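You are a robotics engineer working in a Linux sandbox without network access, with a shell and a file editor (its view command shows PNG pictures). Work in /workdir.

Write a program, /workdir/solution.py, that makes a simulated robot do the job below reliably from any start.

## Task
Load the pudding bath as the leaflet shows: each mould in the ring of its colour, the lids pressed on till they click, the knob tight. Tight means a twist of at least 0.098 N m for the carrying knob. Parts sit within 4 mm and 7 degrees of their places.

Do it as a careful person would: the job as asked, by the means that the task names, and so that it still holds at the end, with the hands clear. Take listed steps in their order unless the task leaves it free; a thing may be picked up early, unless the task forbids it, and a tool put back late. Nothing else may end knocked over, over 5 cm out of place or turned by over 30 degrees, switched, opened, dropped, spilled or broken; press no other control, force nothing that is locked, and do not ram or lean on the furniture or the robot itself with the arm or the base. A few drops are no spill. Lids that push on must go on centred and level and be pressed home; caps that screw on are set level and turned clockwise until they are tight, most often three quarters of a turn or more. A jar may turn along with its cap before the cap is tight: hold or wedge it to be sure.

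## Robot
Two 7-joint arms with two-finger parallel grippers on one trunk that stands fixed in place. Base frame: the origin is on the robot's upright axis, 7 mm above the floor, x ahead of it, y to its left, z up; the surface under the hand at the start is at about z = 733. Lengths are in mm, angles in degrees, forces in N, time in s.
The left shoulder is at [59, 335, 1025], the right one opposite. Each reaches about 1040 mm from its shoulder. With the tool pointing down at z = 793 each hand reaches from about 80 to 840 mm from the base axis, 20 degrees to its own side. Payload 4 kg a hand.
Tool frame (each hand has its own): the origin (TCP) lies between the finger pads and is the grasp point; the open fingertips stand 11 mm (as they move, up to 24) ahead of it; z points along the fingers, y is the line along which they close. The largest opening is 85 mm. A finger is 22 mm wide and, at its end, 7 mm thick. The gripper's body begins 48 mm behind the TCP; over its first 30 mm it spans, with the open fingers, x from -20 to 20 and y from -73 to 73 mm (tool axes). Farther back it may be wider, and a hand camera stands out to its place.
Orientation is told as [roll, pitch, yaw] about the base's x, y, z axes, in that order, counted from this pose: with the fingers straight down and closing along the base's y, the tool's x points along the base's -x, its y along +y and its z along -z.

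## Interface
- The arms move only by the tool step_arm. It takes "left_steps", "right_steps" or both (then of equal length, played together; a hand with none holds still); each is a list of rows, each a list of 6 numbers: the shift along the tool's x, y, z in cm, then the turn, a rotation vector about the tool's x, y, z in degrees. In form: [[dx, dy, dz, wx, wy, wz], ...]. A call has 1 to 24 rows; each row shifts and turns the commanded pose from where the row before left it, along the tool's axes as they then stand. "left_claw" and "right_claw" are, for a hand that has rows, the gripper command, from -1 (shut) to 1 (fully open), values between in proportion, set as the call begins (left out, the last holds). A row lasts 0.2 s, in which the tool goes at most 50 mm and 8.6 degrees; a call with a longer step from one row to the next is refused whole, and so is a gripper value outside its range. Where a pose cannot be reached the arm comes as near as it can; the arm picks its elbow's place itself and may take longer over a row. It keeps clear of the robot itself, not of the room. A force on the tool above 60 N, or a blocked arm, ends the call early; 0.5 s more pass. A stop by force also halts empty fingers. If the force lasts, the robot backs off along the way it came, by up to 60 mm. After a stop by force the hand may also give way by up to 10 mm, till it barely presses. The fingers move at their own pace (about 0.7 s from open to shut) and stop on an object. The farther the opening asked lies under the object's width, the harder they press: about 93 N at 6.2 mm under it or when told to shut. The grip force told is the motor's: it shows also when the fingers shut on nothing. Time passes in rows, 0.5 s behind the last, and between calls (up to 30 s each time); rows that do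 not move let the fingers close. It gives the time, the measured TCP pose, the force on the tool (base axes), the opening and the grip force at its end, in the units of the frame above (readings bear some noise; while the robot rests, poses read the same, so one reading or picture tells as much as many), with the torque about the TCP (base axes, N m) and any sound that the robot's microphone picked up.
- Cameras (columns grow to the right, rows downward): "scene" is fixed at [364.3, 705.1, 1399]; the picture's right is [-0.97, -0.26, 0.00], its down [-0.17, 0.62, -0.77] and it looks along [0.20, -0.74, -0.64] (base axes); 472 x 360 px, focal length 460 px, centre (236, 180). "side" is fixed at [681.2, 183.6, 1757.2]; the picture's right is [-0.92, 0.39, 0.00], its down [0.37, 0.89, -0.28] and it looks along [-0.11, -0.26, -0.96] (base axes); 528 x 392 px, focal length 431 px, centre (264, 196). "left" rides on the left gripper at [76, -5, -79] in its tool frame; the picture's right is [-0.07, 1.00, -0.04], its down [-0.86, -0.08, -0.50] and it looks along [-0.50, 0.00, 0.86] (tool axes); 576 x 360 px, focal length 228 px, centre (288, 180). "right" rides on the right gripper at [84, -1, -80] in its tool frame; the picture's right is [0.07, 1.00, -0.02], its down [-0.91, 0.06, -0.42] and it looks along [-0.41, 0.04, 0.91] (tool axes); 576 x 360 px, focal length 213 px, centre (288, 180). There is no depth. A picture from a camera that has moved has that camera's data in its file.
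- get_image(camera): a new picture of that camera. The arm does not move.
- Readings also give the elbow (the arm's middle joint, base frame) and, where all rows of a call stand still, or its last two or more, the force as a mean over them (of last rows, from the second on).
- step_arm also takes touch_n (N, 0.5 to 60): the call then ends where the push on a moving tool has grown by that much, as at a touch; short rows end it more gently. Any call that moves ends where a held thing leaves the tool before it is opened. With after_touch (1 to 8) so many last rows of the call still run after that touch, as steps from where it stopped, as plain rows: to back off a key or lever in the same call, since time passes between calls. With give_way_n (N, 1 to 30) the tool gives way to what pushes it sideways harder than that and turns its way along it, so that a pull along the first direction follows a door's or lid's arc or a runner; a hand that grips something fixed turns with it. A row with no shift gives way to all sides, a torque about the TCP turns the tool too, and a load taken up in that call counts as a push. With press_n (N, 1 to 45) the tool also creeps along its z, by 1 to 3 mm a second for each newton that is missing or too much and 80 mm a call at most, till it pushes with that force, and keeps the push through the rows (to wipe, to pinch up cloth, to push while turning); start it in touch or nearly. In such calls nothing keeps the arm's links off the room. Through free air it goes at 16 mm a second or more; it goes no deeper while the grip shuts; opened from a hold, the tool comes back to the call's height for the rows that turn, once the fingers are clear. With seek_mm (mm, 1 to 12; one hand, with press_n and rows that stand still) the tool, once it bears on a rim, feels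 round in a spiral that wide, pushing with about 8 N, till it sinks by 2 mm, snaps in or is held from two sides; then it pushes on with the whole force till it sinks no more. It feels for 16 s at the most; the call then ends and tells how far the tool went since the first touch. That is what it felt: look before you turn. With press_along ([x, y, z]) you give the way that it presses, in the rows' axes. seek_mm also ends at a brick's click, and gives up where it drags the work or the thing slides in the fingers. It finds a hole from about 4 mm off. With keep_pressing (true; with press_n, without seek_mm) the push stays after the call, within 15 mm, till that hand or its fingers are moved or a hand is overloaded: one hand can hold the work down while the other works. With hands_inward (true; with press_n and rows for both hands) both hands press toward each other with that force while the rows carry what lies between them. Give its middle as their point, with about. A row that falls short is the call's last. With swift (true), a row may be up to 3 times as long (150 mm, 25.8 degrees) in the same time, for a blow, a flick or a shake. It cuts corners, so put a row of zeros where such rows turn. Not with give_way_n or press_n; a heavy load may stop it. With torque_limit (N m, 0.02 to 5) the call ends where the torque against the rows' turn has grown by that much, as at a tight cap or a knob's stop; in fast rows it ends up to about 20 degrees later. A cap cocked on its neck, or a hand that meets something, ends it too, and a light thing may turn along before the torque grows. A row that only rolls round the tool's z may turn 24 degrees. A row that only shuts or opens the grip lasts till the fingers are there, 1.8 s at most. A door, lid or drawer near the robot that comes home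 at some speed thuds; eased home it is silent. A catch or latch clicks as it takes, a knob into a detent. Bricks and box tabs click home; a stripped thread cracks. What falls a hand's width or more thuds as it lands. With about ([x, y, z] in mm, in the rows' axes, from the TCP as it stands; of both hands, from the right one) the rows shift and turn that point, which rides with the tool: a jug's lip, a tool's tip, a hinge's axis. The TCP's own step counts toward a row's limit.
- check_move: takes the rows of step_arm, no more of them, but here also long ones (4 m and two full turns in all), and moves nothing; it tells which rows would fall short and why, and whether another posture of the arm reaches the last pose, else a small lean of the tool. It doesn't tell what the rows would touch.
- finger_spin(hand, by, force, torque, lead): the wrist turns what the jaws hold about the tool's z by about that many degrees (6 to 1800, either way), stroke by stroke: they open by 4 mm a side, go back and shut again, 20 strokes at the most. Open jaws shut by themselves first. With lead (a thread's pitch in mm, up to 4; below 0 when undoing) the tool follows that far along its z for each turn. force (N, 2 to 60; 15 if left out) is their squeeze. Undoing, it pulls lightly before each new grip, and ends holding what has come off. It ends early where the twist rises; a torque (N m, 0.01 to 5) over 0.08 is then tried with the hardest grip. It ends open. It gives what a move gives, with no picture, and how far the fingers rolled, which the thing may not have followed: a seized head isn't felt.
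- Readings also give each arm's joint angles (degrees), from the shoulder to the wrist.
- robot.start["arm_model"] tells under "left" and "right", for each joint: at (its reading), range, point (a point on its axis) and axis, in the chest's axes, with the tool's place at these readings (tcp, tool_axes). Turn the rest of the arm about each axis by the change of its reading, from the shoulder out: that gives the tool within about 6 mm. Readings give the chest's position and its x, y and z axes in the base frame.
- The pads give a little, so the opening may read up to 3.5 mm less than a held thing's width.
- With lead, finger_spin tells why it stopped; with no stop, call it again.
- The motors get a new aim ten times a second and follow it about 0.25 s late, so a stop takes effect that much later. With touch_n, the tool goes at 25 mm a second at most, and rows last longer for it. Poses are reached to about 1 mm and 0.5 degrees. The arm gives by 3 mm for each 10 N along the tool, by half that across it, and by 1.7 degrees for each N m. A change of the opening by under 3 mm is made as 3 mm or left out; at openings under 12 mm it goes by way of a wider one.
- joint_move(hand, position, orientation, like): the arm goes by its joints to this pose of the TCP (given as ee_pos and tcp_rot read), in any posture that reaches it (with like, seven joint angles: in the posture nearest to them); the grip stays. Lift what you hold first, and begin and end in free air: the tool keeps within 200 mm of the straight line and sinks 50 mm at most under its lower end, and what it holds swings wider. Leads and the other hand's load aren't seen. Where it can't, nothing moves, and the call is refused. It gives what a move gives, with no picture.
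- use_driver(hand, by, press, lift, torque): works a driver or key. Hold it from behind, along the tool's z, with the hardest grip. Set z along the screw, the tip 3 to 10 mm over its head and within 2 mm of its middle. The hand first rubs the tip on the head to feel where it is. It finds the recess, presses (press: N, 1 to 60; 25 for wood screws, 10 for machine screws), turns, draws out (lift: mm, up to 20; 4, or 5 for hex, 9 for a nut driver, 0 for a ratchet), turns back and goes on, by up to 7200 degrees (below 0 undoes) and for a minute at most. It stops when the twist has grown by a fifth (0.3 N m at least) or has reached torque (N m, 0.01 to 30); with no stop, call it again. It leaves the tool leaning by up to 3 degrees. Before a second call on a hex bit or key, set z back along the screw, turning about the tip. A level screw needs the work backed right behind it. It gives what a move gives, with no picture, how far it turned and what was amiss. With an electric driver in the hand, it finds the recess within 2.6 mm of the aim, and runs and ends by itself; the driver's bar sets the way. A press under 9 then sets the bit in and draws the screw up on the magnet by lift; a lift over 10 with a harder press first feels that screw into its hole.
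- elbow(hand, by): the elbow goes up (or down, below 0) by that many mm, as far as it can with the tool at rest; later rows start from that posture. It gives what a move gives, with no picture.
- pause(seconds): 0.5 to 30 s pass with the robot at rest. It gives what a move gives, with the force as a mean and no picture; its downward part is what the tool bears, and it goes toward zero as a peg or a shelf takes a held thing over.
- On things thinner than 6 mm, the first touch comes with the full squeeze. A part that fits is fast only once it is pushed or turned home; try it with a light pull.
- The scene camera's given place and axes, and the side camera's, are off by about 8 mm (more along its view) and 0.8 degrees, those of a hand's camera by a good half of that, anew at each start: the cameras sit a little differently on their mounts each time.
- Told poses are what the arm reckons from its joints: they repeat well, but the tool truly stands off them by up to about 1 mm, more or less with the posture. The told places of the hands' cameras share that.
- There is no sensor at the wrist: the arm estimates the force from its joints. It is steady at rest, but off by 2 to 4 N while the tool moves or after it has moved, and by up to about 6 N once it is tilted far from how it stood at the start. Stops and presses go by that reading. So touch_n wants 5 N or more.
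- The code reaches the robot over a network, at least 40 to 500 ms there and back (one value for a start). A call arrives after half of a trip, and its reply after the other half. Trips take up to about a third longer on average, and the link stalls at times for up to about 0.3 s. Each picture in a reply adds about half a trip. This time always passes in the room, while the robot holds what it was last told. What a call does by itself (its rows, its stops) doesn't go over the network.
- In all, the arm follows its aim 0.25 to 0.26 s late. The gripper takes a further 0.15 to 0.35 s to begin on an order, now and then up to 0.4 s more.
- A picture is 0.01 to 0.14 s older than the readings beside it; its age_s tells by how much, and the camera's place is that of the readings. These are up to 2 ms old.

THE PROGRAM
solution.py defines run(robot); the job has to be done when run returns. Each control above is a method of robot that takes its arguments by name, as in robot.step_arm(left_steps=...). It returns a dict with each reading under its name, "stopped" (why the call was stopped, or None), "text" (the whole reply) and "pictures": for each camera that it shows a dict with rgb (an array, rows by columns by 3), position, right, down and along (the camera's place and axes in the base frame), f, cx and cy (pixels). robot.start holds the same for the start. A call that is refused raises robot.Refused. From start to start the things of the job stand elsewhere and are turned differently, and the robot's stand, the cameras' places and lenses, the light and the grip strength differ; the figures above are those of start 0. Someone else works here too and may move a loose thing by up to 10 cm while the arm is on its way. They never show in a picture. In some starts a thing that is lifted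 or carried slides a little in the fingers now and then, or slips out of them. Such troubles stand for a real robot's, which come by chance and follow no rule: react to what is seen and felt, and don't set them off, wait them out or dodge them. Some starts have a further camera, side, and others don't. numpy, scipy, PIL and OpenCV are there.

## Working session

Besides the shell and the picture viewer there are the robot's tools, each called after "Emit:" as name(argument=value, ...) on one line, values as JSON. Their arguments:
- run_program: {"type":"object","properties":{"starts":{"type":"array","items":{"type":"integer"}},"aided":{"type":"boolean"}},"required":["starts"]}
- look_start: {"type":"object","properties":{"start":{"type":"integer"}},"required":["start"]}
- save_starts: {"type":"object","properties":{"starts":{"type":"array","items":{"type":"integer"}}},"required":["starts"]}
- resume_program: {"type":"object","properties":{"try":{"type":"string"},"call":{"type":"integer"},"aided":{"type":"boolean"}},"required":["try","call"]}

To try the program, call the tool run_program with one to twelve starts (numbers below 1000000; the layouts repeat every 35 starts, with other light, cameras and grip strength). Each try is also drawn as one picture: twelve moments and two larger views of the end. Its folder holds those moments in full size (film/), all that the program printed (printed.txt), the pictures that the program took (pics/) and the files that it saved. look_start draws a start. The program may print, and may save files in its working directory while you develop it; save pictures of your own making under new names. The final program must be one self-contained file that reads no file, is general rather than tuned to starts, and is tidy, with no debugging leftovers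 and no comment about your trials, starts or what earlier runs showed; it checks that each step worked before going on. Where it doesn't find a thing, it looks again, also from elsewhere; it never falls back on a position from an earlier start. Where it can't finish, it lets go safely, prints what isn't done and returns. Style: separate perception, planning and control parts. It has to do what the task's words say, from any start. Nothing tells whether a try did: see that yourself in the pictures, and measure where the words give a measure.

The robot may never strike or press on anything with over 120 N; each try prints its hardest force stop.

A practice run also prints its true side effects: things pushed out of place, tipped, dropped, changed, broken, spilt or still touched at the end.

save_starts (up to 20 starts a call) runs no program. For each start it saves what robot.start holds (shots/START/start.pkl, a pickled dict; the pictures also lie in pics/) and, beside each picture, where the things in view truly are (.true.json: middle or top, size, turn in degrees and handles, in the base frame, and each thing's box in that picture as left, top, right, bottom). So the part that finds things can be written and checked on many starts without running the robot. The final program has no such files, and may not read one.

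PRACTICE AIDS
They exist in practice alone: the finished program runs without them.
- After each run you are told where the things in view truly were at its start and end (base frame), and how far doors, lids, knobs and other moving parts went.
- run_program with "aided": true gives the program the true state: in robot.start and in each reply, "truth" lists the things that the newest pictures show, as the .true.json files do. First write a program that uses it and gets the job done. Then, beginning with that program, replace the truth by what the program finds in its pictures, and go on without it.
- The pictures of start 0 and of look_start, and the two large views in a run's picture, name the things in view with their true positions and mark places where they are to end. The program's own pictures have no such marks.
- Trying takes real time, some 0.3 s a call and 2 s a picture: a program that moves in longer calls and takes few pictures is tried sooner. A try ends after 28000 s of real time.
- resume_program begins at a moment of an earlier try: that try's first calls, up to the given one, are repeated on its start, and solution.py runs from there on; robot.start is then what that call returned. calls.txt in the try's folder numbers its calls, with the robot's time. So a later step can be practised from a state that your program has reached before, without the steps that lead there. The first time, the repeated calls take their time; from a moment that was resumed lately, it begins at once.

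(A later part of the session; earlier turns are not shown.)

View /workdir/dev/a.png

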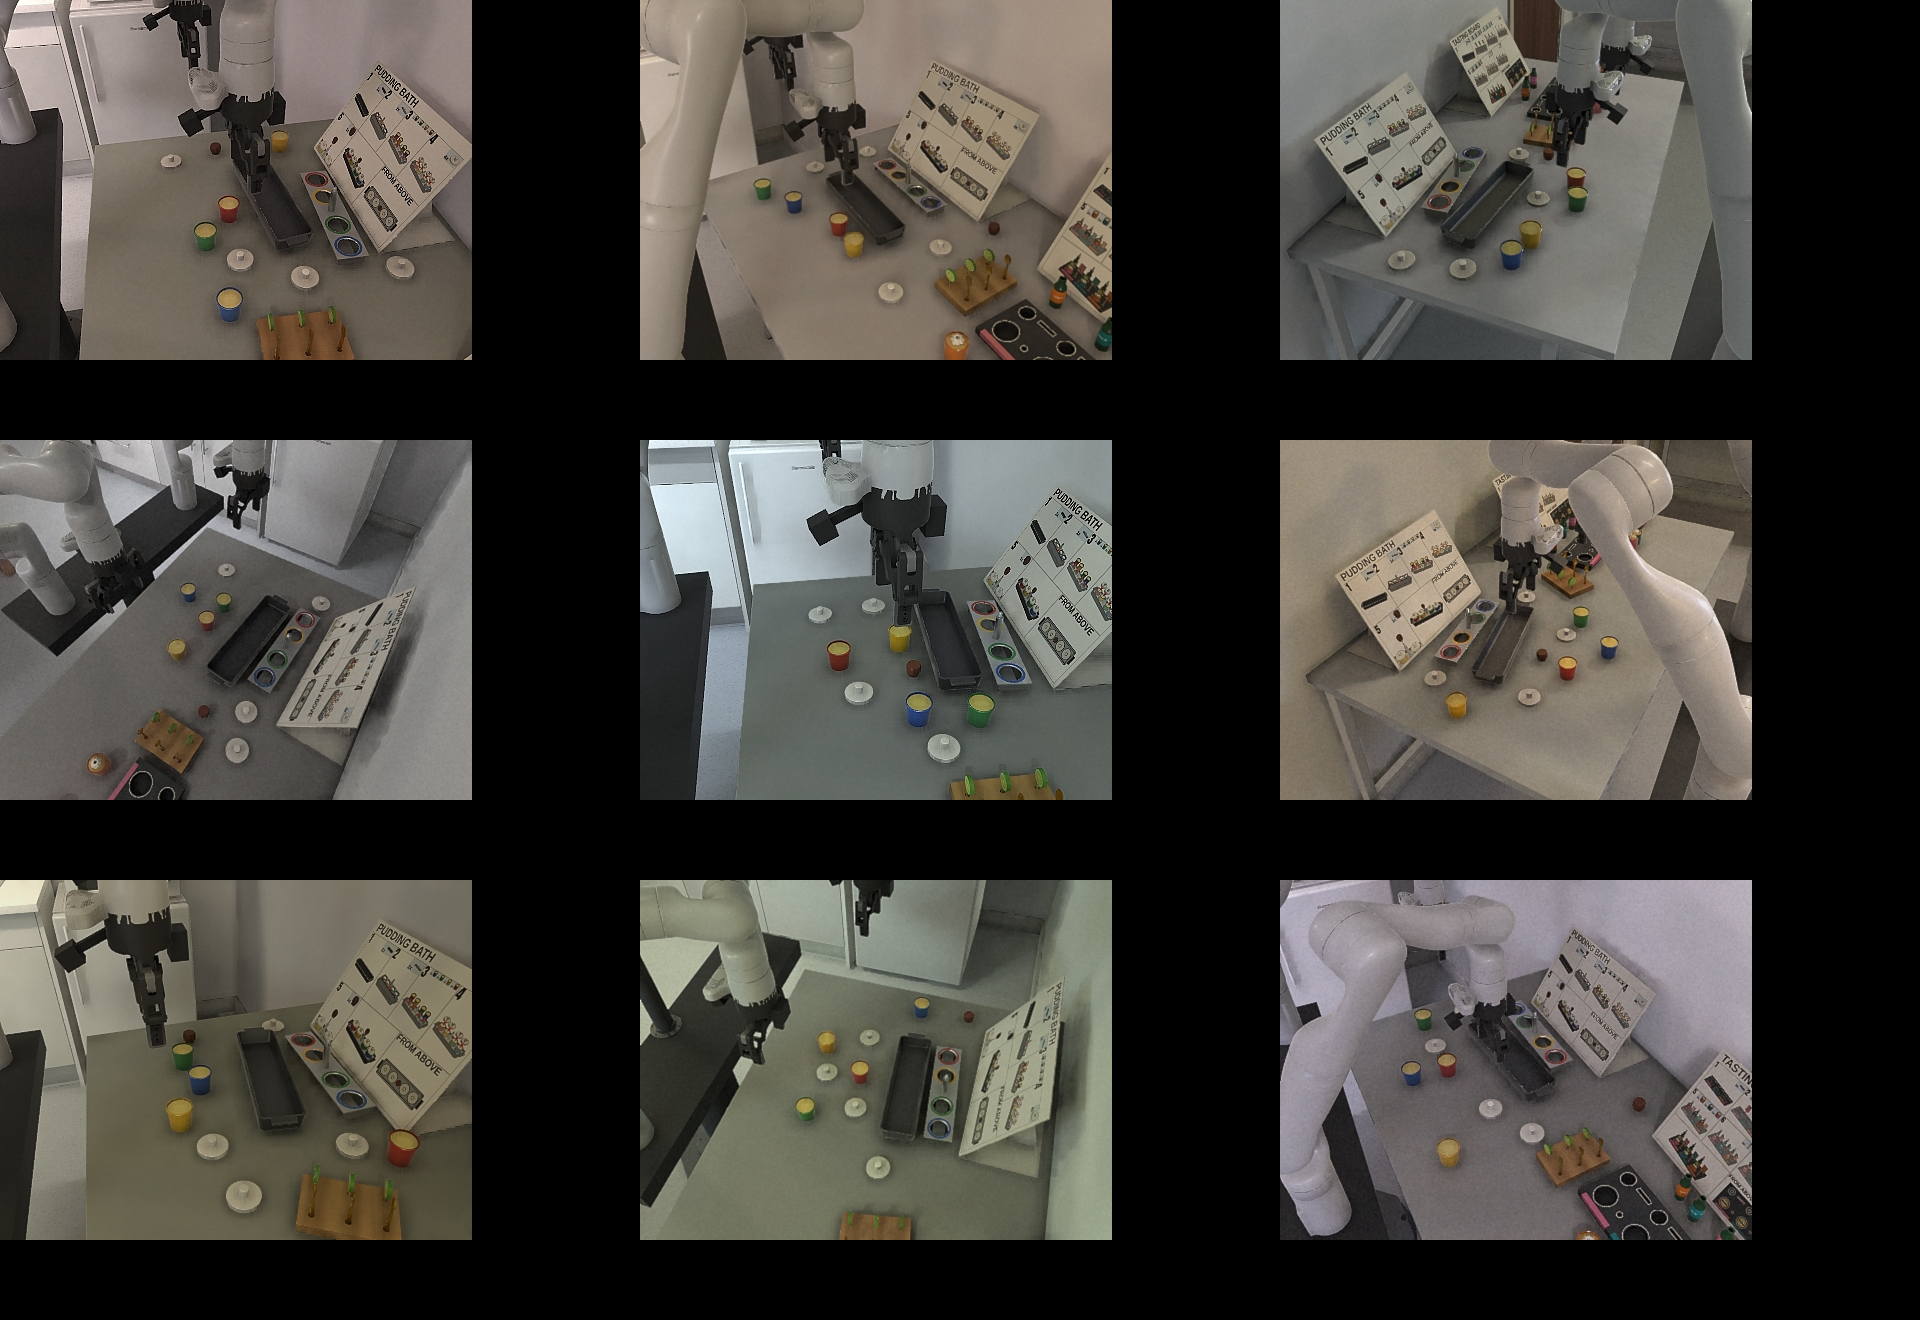

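```bash
cd /workdir; cat > dev/base0.py <<'E'
import numpy as np, pickle
from scipy.spatial.transform import Rotation as Rot
R0=np.diag([-1.,1,-1])
def rmat(rpy): return Rot.from_euler('xyz',rpy,degrees=True).as_matrix()@R0
class Arm:
    def __init__(s,robot,h):
        s.r=robot; s.h=h; s.last=robot.start
    @property
    def p(s): return np.array(s.last[s.h+'_ee_pos'])
    @property
    def R(s): return rmat(s.last[s.h+'_tcp_rot'])
    def rows(s,p,R,step=40,rstep=8,p0=None,Ra=None):
        p0=s.p if p0 is None else p0; Ra=s.R if Ra is None else Ra
        rv=Rot.from_matrix(Ra.T@R).as_rotvec(degrees=True)
        n=int(max(1,np.ceil(np.linalg.norm(p-p0)/step),np.ceil(np.linalg.norm(rv)/rstep)))
        out=[];Rc=Ra
        for i in range(n):
            out.append(list(map(float,np.r_[Rc.T@(p-p0)/n/10,rv/n])))
            Rc=Rc@Rot.from_rotvec(rv/n,degrees=True).as_matrix()
        return out
    def step(s,rows,claw=None,**k):
        for i in range(0,len(rows),24):
            a={s.h+'_steps':rows[i:i+24]}
            if claw is not None:a[s.h+'_claw']=claw
            s.last=s.r.step_arm(**a,**k)
            if s.last['stopped']:break
        s.show()
        return s.last
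    def show(s):
        l=s.last;h=s.h
        print('  ',h,'t',l['t'],l[h+'_ee_pos'],l[h+'_tcp_rot'],'F',l[h+'_ft_force'],'M',l[h+'_moment'],'gap',l[h+'_finger_gap'],l[h+'_grasp_force'],'stop',l['stopped'],[x for x in l['text'].split('\n') if not x.startswith(('left_','right_','chest','t:'))])
    def go(s,p,rpy=None,claw=None,step=40,**k):
        R=s.R if rpy is None else rmat(rpy)
        print('go',np.round(p,1),rpy,claw,k)
        return s.step(s.rows(np.array(p,float),R,step),claw,**k)
    def pic(s):
        return s.r.get_image(camera=s.h)
E
cat dev/base0.py > solution.py; cat >> solution.py <<'E'
def run(robot):
    L=Arm(robot,'left');Rr=Arm(robot,'right')
    print([x for x in dir(robot) if not x.startswith('_')])
    Rr.go([450,-400,1050])
    r=L.go([720,30,1000],[0,-25,0]); print(r.keys(), r['pictures'].keys()); print(r['text'])
    r=L.pic(); print(r.keys(), r['text'])
    L.go([800,80,990],[0,-25,0]); L.pic()
    L.go([800,-60,990],[0,-25,0]); L.pic()
    L.go([770,60,900],[0,-25,0]); L.pic()
    L.go([770,-60,900],[0,-25,0]); L.pic()
    L.go([760,-40,900],[0,0,0]); L.pic()
    L.go([720,-40,850],[0,0,0]); L.pic()
    L.go([650,10,850],[0,0,10]); L.pic()
    L.go([640,110,800],[0,0,10]); L.pic()
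    L.go([657,248,780],[0,0,0]); L.pic()
    L.go([600,248,860],[0,0,0]); 
    L.go([509,135,810],[0,0,0]); L.pic()
    L.go([509,135,900],[0,0,0]);
    L.go([690,-40,900],[0,-30,0]);
    L.go([700,-40,825],[0,-30,0]); L.pic()
    L.go([600,300,1000],[0,0,0])
    Rr.go([800,-259,900],[0,0,0]);Rr.pic()
    Rr.go([800,-259,785],[0,0,0]);Rr.pic()
    r=robot.check_move(right_steps=[[-15,0,0,0,0,0]]); print(r)
E
```

```text
(no output)
```

Emit:
run_program(starts=[0], aided=true)

```text
start 0: the program ran to its end; ended at 38 s after 34 calls; force stops 0; side effects: none; picture: runs/002_start0/film.png
truly, at the start (base frame, mm): black iron pan middle [628.0, 10.0, 752.0], turned -79.0 degrees; mould rack middle [752.0, -40.0, 778.0], turned 95.0 degrees; red pudding mould middle [581.0, -268.0, 756.0], turned -68.0 degrees; yellow pudding mould middle [433.0, -20.0, 756.0], turned -83.0 degrees; green pudding mould middle [399.0, 92.0, 756.0], turned 169.0 degrees; blue pudding mould middle [509.0, 135.0, 756.0], turned -50.0 degrees; mould lid middle [527.0, 289.0, 745.0], turned -3.0 degrees; mould lid middle [657.0, 248.0, 745.0], turned 160.0 degrees; mould lid middle [540.0, -86.0, 745.0], turned 82.0 degrees; mould lid middle [511.0, -168.0, 745.0], turned 150.0 degrees; carrying knob middle [806.0, -259.0, 746.0], turned -172.0 degrees; lime pick middle [635.0, -331.0, 768.0], turned -57.0 degrees; lime pick middle [587.0, -363.0, 768.0], turned -57.0 degrees; lime pick middle [682.0, -300.0, 768.0], turned -57.0 degrees; tasting spoon middle [616.0, -407.0, 781.0], turned -57.0 degrees; tasting spoon middle [664.0, -376.0, 781.0], turned -57.0 degrees
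truly, at the end (base frame, mm): black iron pan middle [628.0, 10.0, 752.0], turned -79.0 degrees; mould rack middle [752.0, -40.0, 778.0], turned 95.0 degrees; red pudding mould middle [581.0, -268.0, 756.0], turned -68.0 degrees; yellow pudding mould middle [433.0, -20.0, 756.0], turned -83.0 degrees; green pudding mould middle [399.0, 92.0, 756.0], turned 169.0 degrees; blue pudding mould middle [509.0, 135.0, 756.0], turned -50.0 degrees; mould lid middle [527.0, 289.0, 745.0], turned -3.0 degrees; mould lid middle [657.0, 248.0, 745.0], turned 160.0 degrees; mould lid middle [540.0, -86.0, 745.0], turned 82.0 degrees; mould lid middle [511.0, -168.0, 745.0], turned 150.0 degrees; carrying knob middle [806.0, -259.0, 746.0], turned -172.0 degrees; tasting spoon middle [712.0, -344.0, 781.0], turned -57.0 degrees; lime pick middle [682.0, -300.0, 768.0], turned -57.0 degrees; tasting spoon middle [664.0, -376.0, 781.0], turned -57.0 degrees; lime pick middle [635.0, -331.0, 768.0], turned -57.0 degrees; spoon caddy middle [648.0, -351.0, 743.0], turned -57.0 degrees
here)', 'right hand would fall short': 'row 1 (row 1: joint 4, 7 at its end (1 is at the shoulder); short by 149.0 mm and 0.0 degrees; no clear posture reaches the last pose from here)', 'truth': [{'name': 'black iron pan', 'centre': [628.0, 10.0, 752.0], 'size': [330.0, 88.0, 38.0], 'yaw': -79.0, 'tilt': 0, 'foot_top_z': [733.0, 770.0]}, {'name': 'mould rack', 'centre': [752.0, -40.0, 778.0], 'size': [283.0, 68.0, 91.0], 'yaw': 95.0, 'tilt': 0, 'foot_top_z': [733.0, 824.0]}, {'name': 'red pudding mould', 'centre': [581.0, -268.0, 756.0], 'size': [49.0, 49.0, 47.0], 'yaw': -68.0, 'tilt': 0, 'foot_top_z': [733.0, 780.0]}, {'name': 'yellow pudding mould', 'centre': [433.0, -20.0, 756.0], 'size': [49.0, 49.0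, 47.0], 'yaw': -83.0, 'tilt': 0, 'foot_top_z': [733.0, 780.0]}, {'name': 'green pudding mould', 'centre': [399.0, 92.0, 756.0], 'size': [49.0, 49.0, 47.0], 'yaw': 169.0, 'tilt': 0, 'foot_top_z': [733.0, 780.0]}, {'name': 'blue pudding mould', 'centre': [509.0, 135.0, 756.0], 'size': [49.0, 49.0, 47.0], 'yaw': -50.0, 'tilt': 0, 'foot_top_z': [733.0, 780.0]}, {'name': 'mould lid', 'centre': [527.0, 289.0, 745.0], 'size': [56.0, 56.0, 24.0], 'yaw': -3.0, 'tilt': 0, 'foot_top_z': [733.0, 757.0]}, {'name': 'mould lid', 'centre': [657.0, 248.0, 745.0], 'size': [56.0, 56.0, 24.0], 'yaw': 160.0, 'tilt': 0, 'foot_top_z': [733.0, 757.0]}, {'name': 'mould lid', 'centre': [540.0, -86.0, 745.0], 'size': [56.0, 56.0, 24.0], 'yaw': 82.0, 'tilt': 0, 'foot_top_z': [733.0, 757.0]}, {'name': 'mould lid', 'centre': [511.0, -168.0, 745.0], 'size': [56.0, 56.0, 24.0], 'yaw': 150.0, 'tilt': 0, 'foot_top_z': [733.0, 757.0]}, {'name': 'carrying knob', 'centre': [806.0, -259.0, 746.0], 'size': [30.0, 30.0, 26.0], 'yaw': -172.0, 'tilt': 0, 'foot_top_z': [733.0, 759.0]}, {'name': 'tasting spoon', 'centre': [712.0, -344.0, 781.0], 'size': [19.0, 7.0, 87.0], 'yaw': -57.0, 'tilt': 0, 'foot_top_z': [738.0, 825.0]}, {'name': 'lime pick', 'centre': [682.0, -300.0, 768.0], 'size': [30.0, 6.0, 60.0], 'yaw': -57.0, 'tilt': 4, 'foot_top_z': [737.0, 799.0]}, {'name': 'tasting spoon', 'centre': [664.0, -376.0, 781.0], 'size': [19.0, 7.0, 87.0], 'yaw': -57.0, 'tilt': 0, 'foot_top_z': [738.0, 825.0]}, {'name': 'lime pick', 'centre': [635.0, -331.0, 768.0], 'size': [30.0, 6.0, 60.0], 'yaw': -57.0, 'tilt': 4, 'foot_top_z': [737.0, 799.0]}, {'name': 'spoon caddy', 'centre': [648.0, -351.0, 743.0], 'size': [103.0, 158.0, 20.0], 'yaw': -57.0, 'tilt': 0, 'foot_top_z': [733.0, 753.0]}], 'pictures': {}}
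```

```bash
cd /workdir; ls runs/002_start0 runs/002_start0/pics | head -60; cut -c1-400 runs/002_start0/printed.txt | head -120
```

```text
runs/002_start0:
calls.txt
film
film.png
pics
printed.txt
solution.py

runs/002_start0/pics:
000_left.json
000_left.png
000_right.json
000_right.png
000_scene.json
000_scene.png
000_side.json
000_side.png
003_left.json
003_left.png
006_left.json
006_left.png
008_left.json
008_left.png
010_left.json
010_left.png
013_left.json
013_left.png
015_left.json
015_left.png
017_left.json
017_left.png
019_left.json
019_left.png
022_left.json
022_left.png
024_left.json
024_left.png
028_left.json
028_left.png
033_left.json
033_left.png
037_right.json
037_right.png
039_right.json
039_right.png
['Refused', 'start']
go [ 450 -400 1050] None None {}
   right t 1.9 [449.7, -400.3, 1050.2] [0.1, 0.0, 0.2] F [-0.4, 1.8, -0.5] M [-0.43, 0.0, 0.13] gap 85.2 0.1 stop None ["right joints allow a turn about the tool's z of: [360.0, -50.0]"]
go [ 720   30 1000] [0, -25, 0] None {}
   left t 3.9 [720.1, 29.9, 1000.6] [0.1, -25.0, 0.0] F [0.7, 0.7, -0.6] M [-0.12, -0.04, -0.02] gap 85.2 0.1 stop None ["left joints allow a turn about the tool's z of: [50.0, -340.0]"]
dict_keys(['stopped', 'text', 't', 'left_ee_pos', 'left_tcp_rot', 'left_ft_force', 'left_moment', 'left_finger_gap', 'left_grasp_force', 'left_joint angles', 'left_elbow', 'right_ee_pos', 'right_tcp_rot', 'right_ft_force', 'right_moment', 'right_finger_gap', 'right_grasp_force', 'right_joint angles', 'right_elbow', "left joints allow a turn about the tool's z of", 'chest position', 'chest axes', '
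t: 3.9
left_ee_pos: [720.1, 29.9, 1000.6]
left_tcp_rot: [0.1, -25.0, 0.0]
left_ft_force: [0.7, 0.7, -0.6]
left_moment: [-0.12, -0.04, -0.02]
left_finger_gap: 85.2
left_grasp_force: 0.1
left_joint angles: [16.8, 48.6, -33.1, 51.9, 42.3, 67.1, 133.2]
left_elbow: [362.0, 245.1, 1306.2]
right_ee_pos: [450.0, -399.8, 1050.0]
right_tcp_rot: [0.0, 0.1, 0.2]
right_ft_force: [-0.3, 0.9, -0.6]
right_moment: [-0.32, -0.05, 0.14]
right_finger_gap: 85.2
right_grasp_force: 0.0
right_joint angles: [-46.4, 18.7, -49.1, 90.2, 14.3, 77.7, 175.9]
right_elbow: [144.0, -428.9, 1424.9]
left joints allow a turn about the tool's z of: [50.0, -340.0]
chest position: [-0.1, 0.0, 1024.5]
chest axes: [[1.0, -0.0001, -0.0001], [0.0001, 1.0, 0.0], [0.0001, 0.0, 1.0]]
dict_keys(['stopped', 'text', 'taken', 'truth', 'pictures']) taken
go [800  80 990] [0, -25, 0] None {}
   left t 5.2 [799.7, 80.7, 989.4] [-0.1, -25.0, 0.0] F [-0.4, 1.0, -0.9] M [-0.21, -0.19, -0.03] gap 85.2 0.1 stop None ["left joints allow a turn about the tool's z of: [30.0, -340.0]"]
go [800 -60 990] [0, -25, 0] None {}
   left t 6.9 [799.2, -5.2, 990.1] [-0.2, -25.3, 0.0] F [-0.7, 1.7, 0.9] M [-0.3, -0.07, -0.06] gap 85.2 0.0 stop None ['left hand out of reach, approached as far as the arm can: row 3 (row 3: joint 4 at its end (1 is at the shoulder); short by 20.0 mm and 0.0 degrees)', "left joints allow a turn about the tool's z of: [20.0, -320.0]"]
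go [770  60 900] [0, -25, 0] None {}
   left t 8.8 [769.6, 59.7, 900.1] [-0.2, -25.4, 0.0] F [-0.8, 0.6, 0.2] M [-0.07, -0.14, -0.02] gap 85.2 0.2 stop None ["left joints allow a turn about the tool's z of: [40.0, -350.0]"]
go [770 -60 900] [0, -25, 0] None {}
   left t 10.2 [770.4, -60.3, 897.6] [0.3, -24.5, -0.1] F [-1.1, 0.3, -0.9] M [-0.03, -0.22, -0.03] gap 85.2 0.1 stop None ["left joints allow a turn about the tool's z of: [40.0, -320.0]"]
go [760 -40 900] [0, 0, 0] None {}
   left t 11.5 [766.0, -54.1, 898.9] [0.0, -19.3, 0.1] F [-0.5, 0.2, 0.4] M [-0.03, -0.09, -0.09] gap 85.2 0.0 stop None ['left hand out of reach, approached as far as the arm can: row 2 (row 2: joint 4 at its end (1 is at the shoulder); short by 4.0 mm and 6.0 degrees)', "left joints allow a turn about the tool's z of: [20.0, -320.0]"]
go [720 -40 850] [0, 0, 0] None {}
   left t 12.4 [761.9, -52.4, 895.4] [-0.3, -18.0, 0.2] F [-1.2, -0.1, 0.0] M [0.06, -0.13, -0.09] gap 85.2 0.0 stop None ['left hand out of reach, approached as far as the arm can: row 1 (row 1: joint 4 at its end (1 is at the shoulder); short by 16.0 mm and 5.0 degrees)', "left joints allow a turn about the tool's z of: [20.0, -320.0]"]
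go [650  10 850] [0, 0, 10] None {}
   left t 14.8 [649.3, 10.1, 850.2] [0.3, 0.1, 10.1] F [-0.3, 0.1, -0.6] M [-0.05, -0.15, 0.07] gap 85.2 0.0 stop None ["left joints allow a turn about the tool's z of: [50.0, -330.0]"]
go [640 110 800] [0, 0, 10] None {}
   left t 16.2 [640.5, 110.4, 799.4] [-0.1, 0.0, 9.9] F [0.2, -0.3, -2.5] M [0.02, -0.09, 0.01] gap 85.2 0.0 stop None ["left joints allow a turn about the tool's z of: [50.0, -350.0]"]
go [657 248 780] [0, 0, 0] None {}
   left t 17.8 [657.4, 248.2, 779.7] [-0.2, 0.1, 0.0] F [-0.1, 0.3, 1.0] M [0.04, -0.16, 0.06] gap 85.2 0.1 stop None ["left joints allow a turn about the tool's z of: [30.0, -360.0]"]
go [600 248 860] [0, 0, 0] None {}
   left t 19.8 [599.5, 247.8, 859.0] [0.2, -0.1, -0.1] F [-1.0, 0.0, 0.9] M [0.03, -0.36, 0.05] gap 85.2 0.0 stop None ["left joints allow a turn about the tool's z of: [40.0, -360.0]"]
go [509 135 810] [0, 0, 0] None {}
   left t 21.3 [509.2, 134.9, 810.7] [0.0, 0.1, 0.0] F [-0.1, 0.1, 0.4] M [0.07, -0.24, -0.02] gap 85.2 0.2 stop None ["left joints allow a turn about the tool's z of: [70.0, -360.0]"]
go [509 135 900] [0, 0, 0] None {}
   left t 22.6 [508.3, 134.9, 899.9] [-0.2, 0.1, 0.0] F [-1.6, -0.1, -1.5] M [0.07, -0.41, 0.11] gap 85.2 0.0 stop None ["left joints allow a turn about the tool's z of: [70.0, -360.0]"]
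go [690 -40 900] [0, -30, 0] None {}
   left t 25.3 [690.5, -39.7, 901.2] [0.0, -30.0, 0.2] F [-1.3, -0.5, -0.9] M [-0.02, -0.28, 0.09] gap 85.2 0.0 stop None ["left joints allow a turn about the tool's z of: [60.0, -350.0]"]
go [700 -40 825] [0, -30, 0] None {}
   left t 26.4 [699.9, -39.8, 824.6] [0.3, -30.1, -0.4] F [-1.3, 0.9, -1.5] M [-0.2, -0.31, 0.06] gap 85.2 0.0 stop None ["left joints allow a turn about the tool's z of: [70.0, -350.0]"]
go [ 600  300 1000] [0, 0, 0] None {}
   left t 29.8 [600.3, 299.0, 998.1] [-0.1, 0.0, 0.2] F [-2.4, 2.6, 1.0] M [-0.36, -0.5, 0.01] gap 85.2 0.1 stop None ["left joints allow a turn about the tool's z of: [30.0, -360.0]"]
go [ 800 -259  900] [0, 0, 0] None {}
   right t 34.0 [766.5, -272.2, 911.2] [-0.2, -0.1, 0.0] F [-0.6, -0.6, -0.6] M [0.02, -0.04, 0.01] gap 85.2 0.1 stop None ['right hand out of reach, approached as far as the arm can: row 11 (row 11: joint 4, 7 at its end (1 is at the shoulder); short by 38.0 mm and 0.0 degrees)', "right joints allow a turn about the tool's z of: [350.0, 0.0]"]
go [ 800 -259  785] [0, 0, 0] None {}
   right t 37.5 [786.9, -262.7, 826.7] [-0.2, -0.6, 0.0] F [-0.2, -0.4, 0.1] M [0.0, 0.08, 0.12] gap 85.2 0.0 stop None ['right hand out of reach, approached as far as the arm can: row 3 (row 3: joint 4, 7 at its end (1 is at the shoulder); short by 11.0 mm and 1.0 degrees)', "right joints allow a turn about the tool's z of: [350.0, 0.0]"]
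{'stopped': None, 'text': 'right hand would fall short: row 1 (row 1: joint 4, 7 at its end (1 is at the shoulder); short by 149.0 mm and 0.0 degrees; no clear posture reaches the last pose from here)', 'right hand would fall short': 'row 1 (row 1: joint 4, 7 at its end (1 is at the shoulder); short by 149.0 mm and 0.0 degrees; no clear posture reaches the last pose from here)', 'truth': [{'name':
```

```bash
cd /workdir; cat > dev/mont.py <<'E'
import sys
from PIL import Image, ImageDraw
out,scale,cols=sys.argv[1],float(sys.argv[2]),int(sys.argv[3])
fs=sys.argv[4:]
ims=[]
for f in fs:
    box=None
    if ':' in f: f,b=f.split(':'); box=tuple(map(int,b.split(',')))
    im=Image.open(f).convert('RGB')
    if box: im=im.crop(box)
    im=im.resize((int(im.width*scale),int(im.height*scale)),Image.LANCZOS)
    ImageDraw.Draw(im).text((3,3),'/'.join(f.split('/')[-3::2]),fill=(255,255,0))
    ims.append(im)
w=max(i.width for i in ims);h=max(i.height for i in ims)
W=Image.new('RGB',(w*min(cols,len(ims)),h*((len(ims)+cols-1)//cols)))
for k,i in enumerate(ims):W.paste(i,(w*(k%cols),h*(k//cols)))
W.save(out)
E
P=runs/002_start0/pics; python3 dev/mont.py dev/a.png 1.6 2 $P/003_left.png $P/006_left.png $P/010_left.png $P/013_left.png;python3 dev/mont.py dev/b.png 1.6 2 $P/019_left.png $P/022_left.png $P/024_left.png $P/028_left.png $P/033_left.png $P/039_right.png; cat runs/002_start0/calls.txt | head -20
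```

```text
1 1.9 s step_arm
2 3.9 s step_arm
3 3.9 s get_image
4 5.2 s step_arm
5 5.2 s get_image
6 6.9 s step_arm
7 6.9 s get_image
8 8.8 s step_arm
9 8.8 s get_image
10 10.2 s step_arm
11 10.3 s get_image
12 11.5 s step_arm
13 11.6 s get_image
14 12.4 s step_arm
15 12.4 s get_image
16 14.8 s step_arm
17 14.9 s get_image
18 16.2 s step_arm
19 16.3 s get_image
20 17.8 s step_arm
```

View /workdir/dev/a.png

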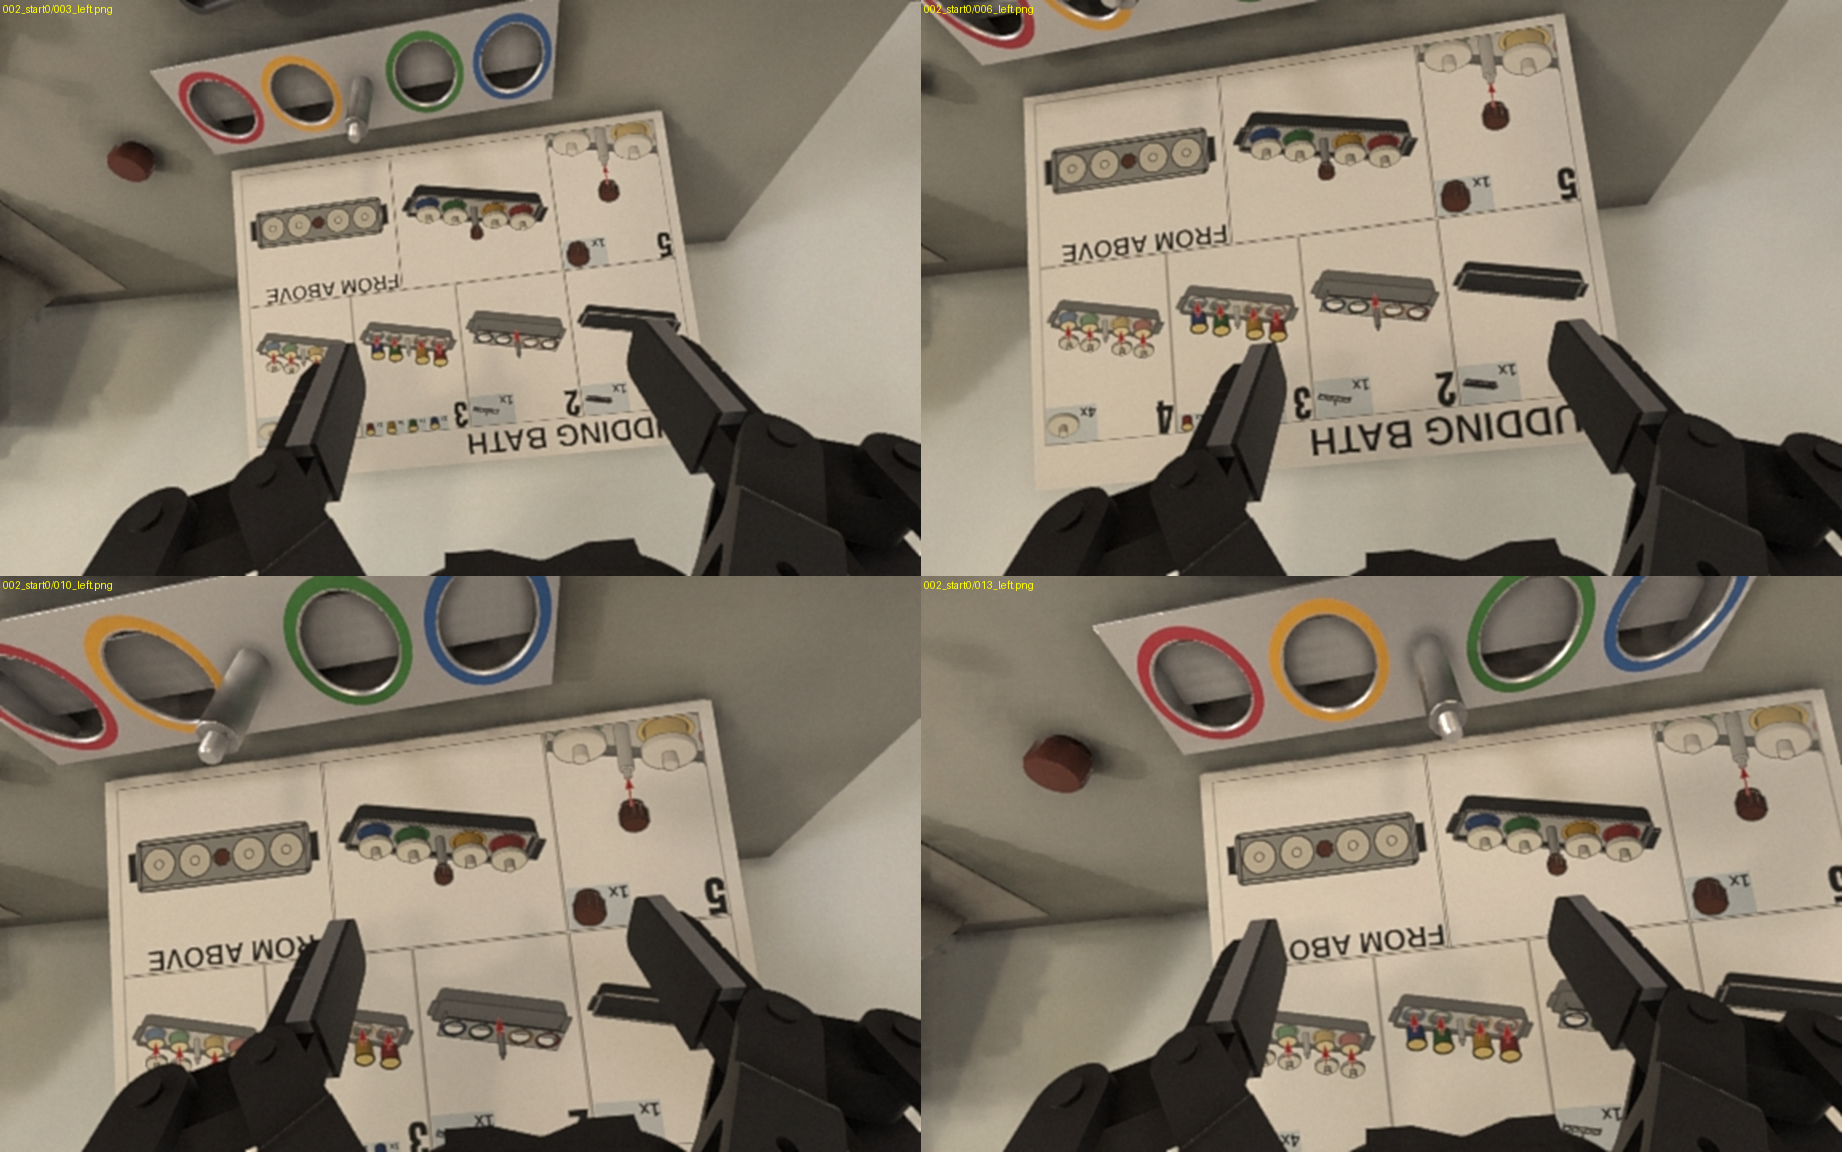

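View /workdir/dev/b.png

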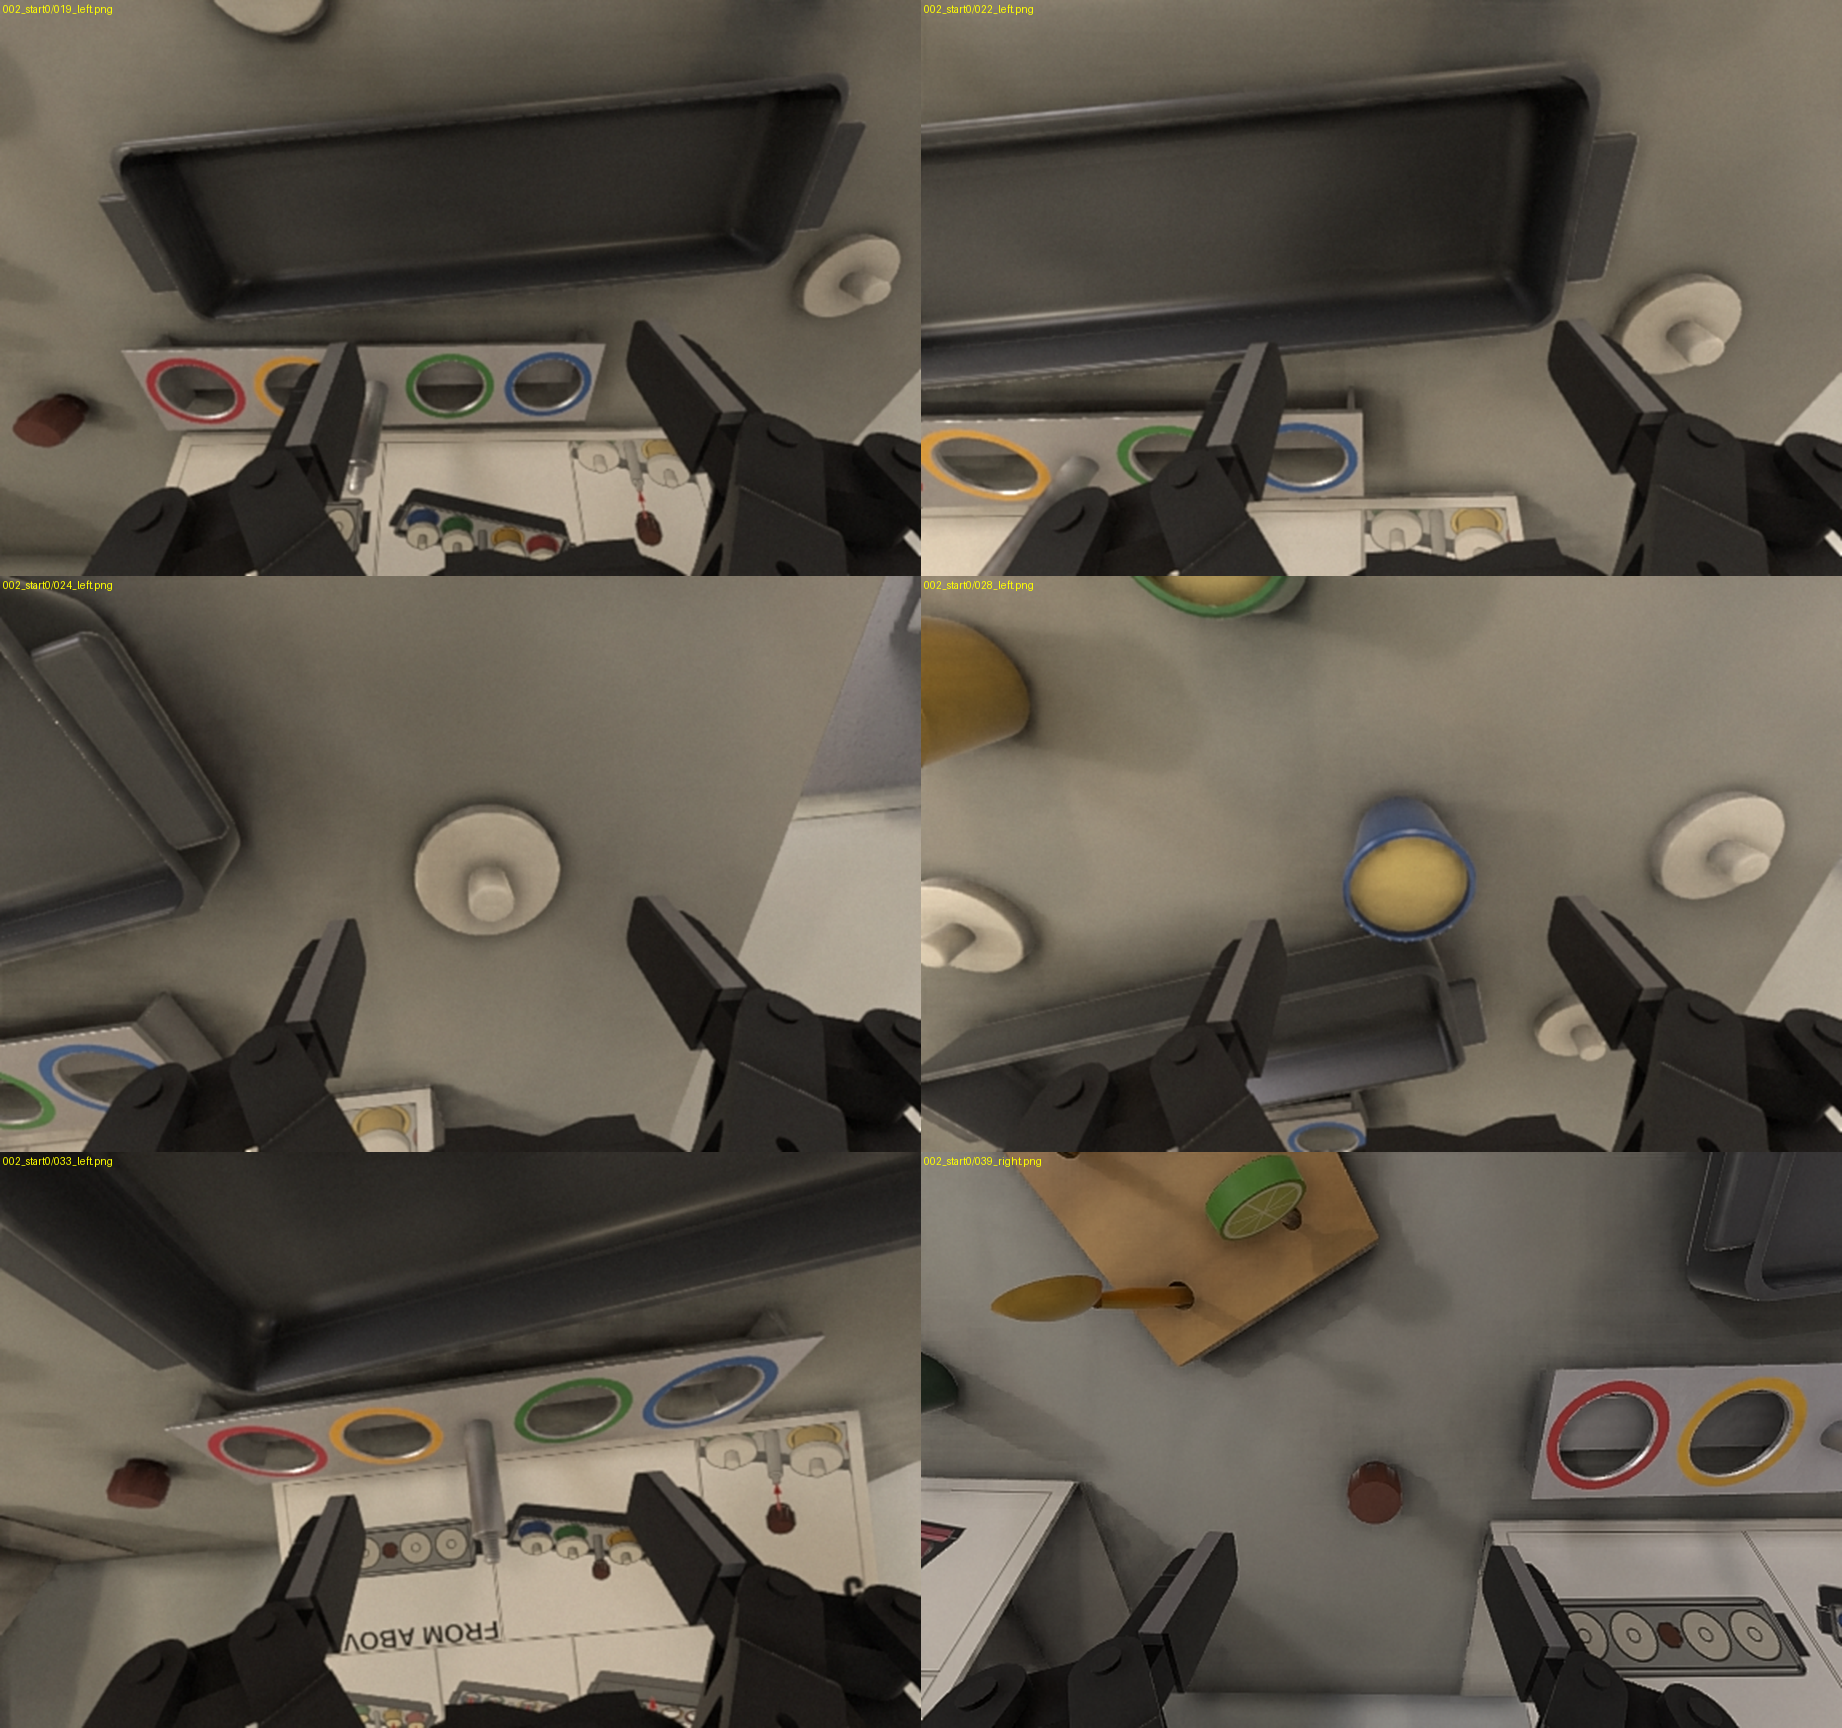

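View /workdir/runs/002_start0/film.png

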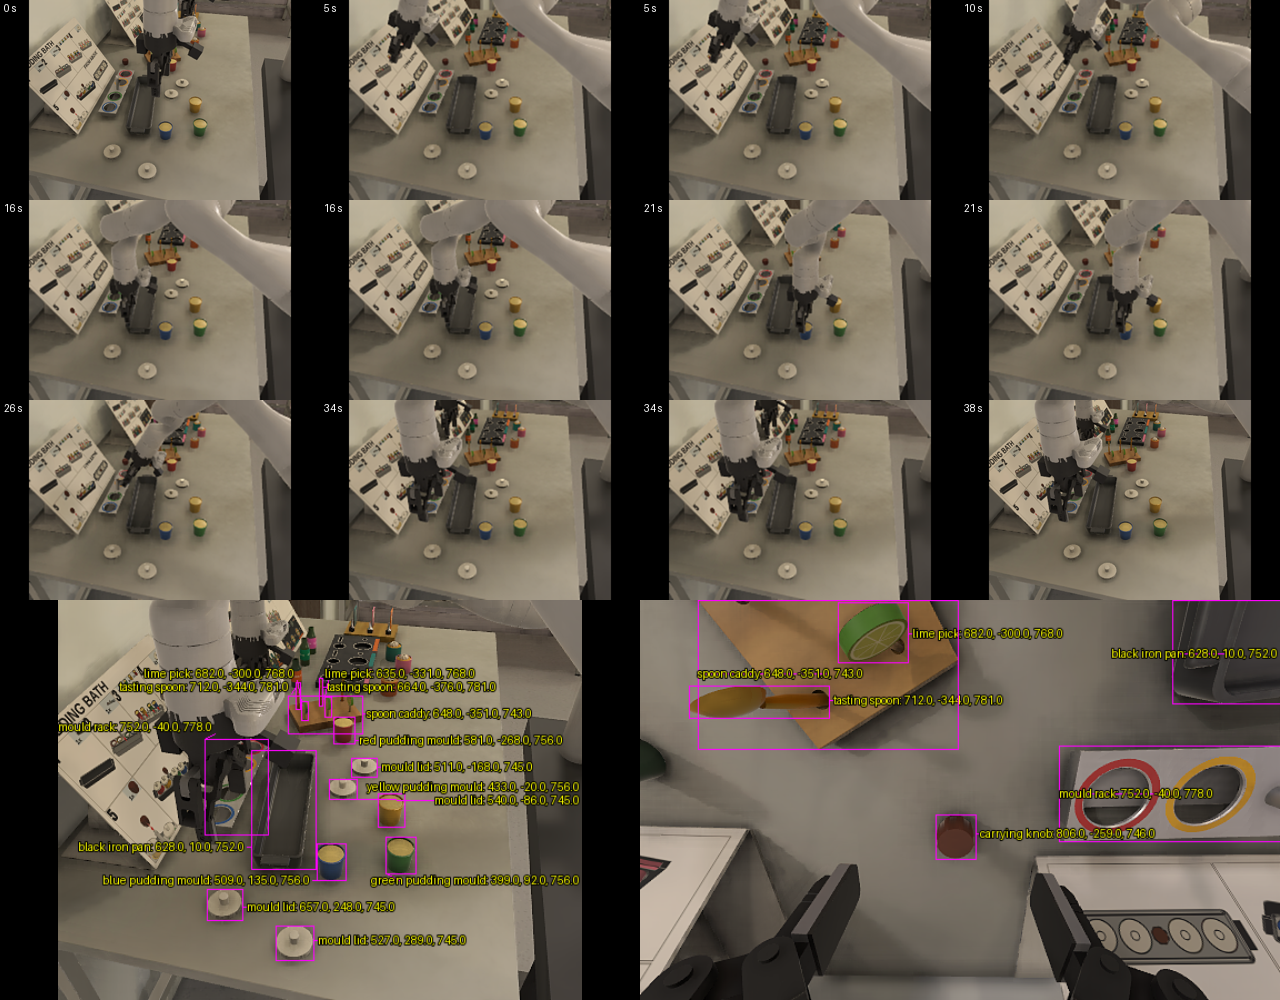

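Emit:
save_starts(starts=[35,70,105,52,87,38,49,44,36,37])

```text
shots/35: start.pkl, pics/000_scene.true.json, pics/000_right.true.json, pics/000_left.true.json, pics/000_side.true.json
shots/70: start.pkl, pics/000_scene.true.json, pics/000_right.true.json, pics/000_left.true.json, pics/000_side.true.json
shots/105: start.pkl, pics/000_scene.true.json, pics/000_right.true.json, pics/000_left.true.json, pics/000_side.true.json
shots/52: start.pkl, pics/000_scene.true.json, pics/000_right.true.json, pics/000_left.true.json, pics/000_side.true.json
shots/87: start.pkl, pics/000_scene.true.json, pics/000_right.true.json, pics/000_left.true.json, pics/000_side.true.json
shots/38: start.pkl, pics/000_scene.true.json, pics/000_right.true.json, pics/000_left.true.json, pics/000_side.true.json
shots/49: start.pkl, pics/000_scene.true.json, pics/000_right.true.json, pics/000_left.true.json, pics/000_side.true.json
shots/44: start.pkl, pics/000_scene.true.json, pics/000_right.true.json, pics/000_left.true.json, pics/000_side.true.json
shots/36: start.pkl, pics/000_scene.true.json, pics/000_right.true.json, pics/000_left.true.json, pics/000_side.true.json
shots/37: start.pkl, pics/000_scene.true.json, pics/000_right.true.json, pics/000_left.true.json, pics/000_side.true.json
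```

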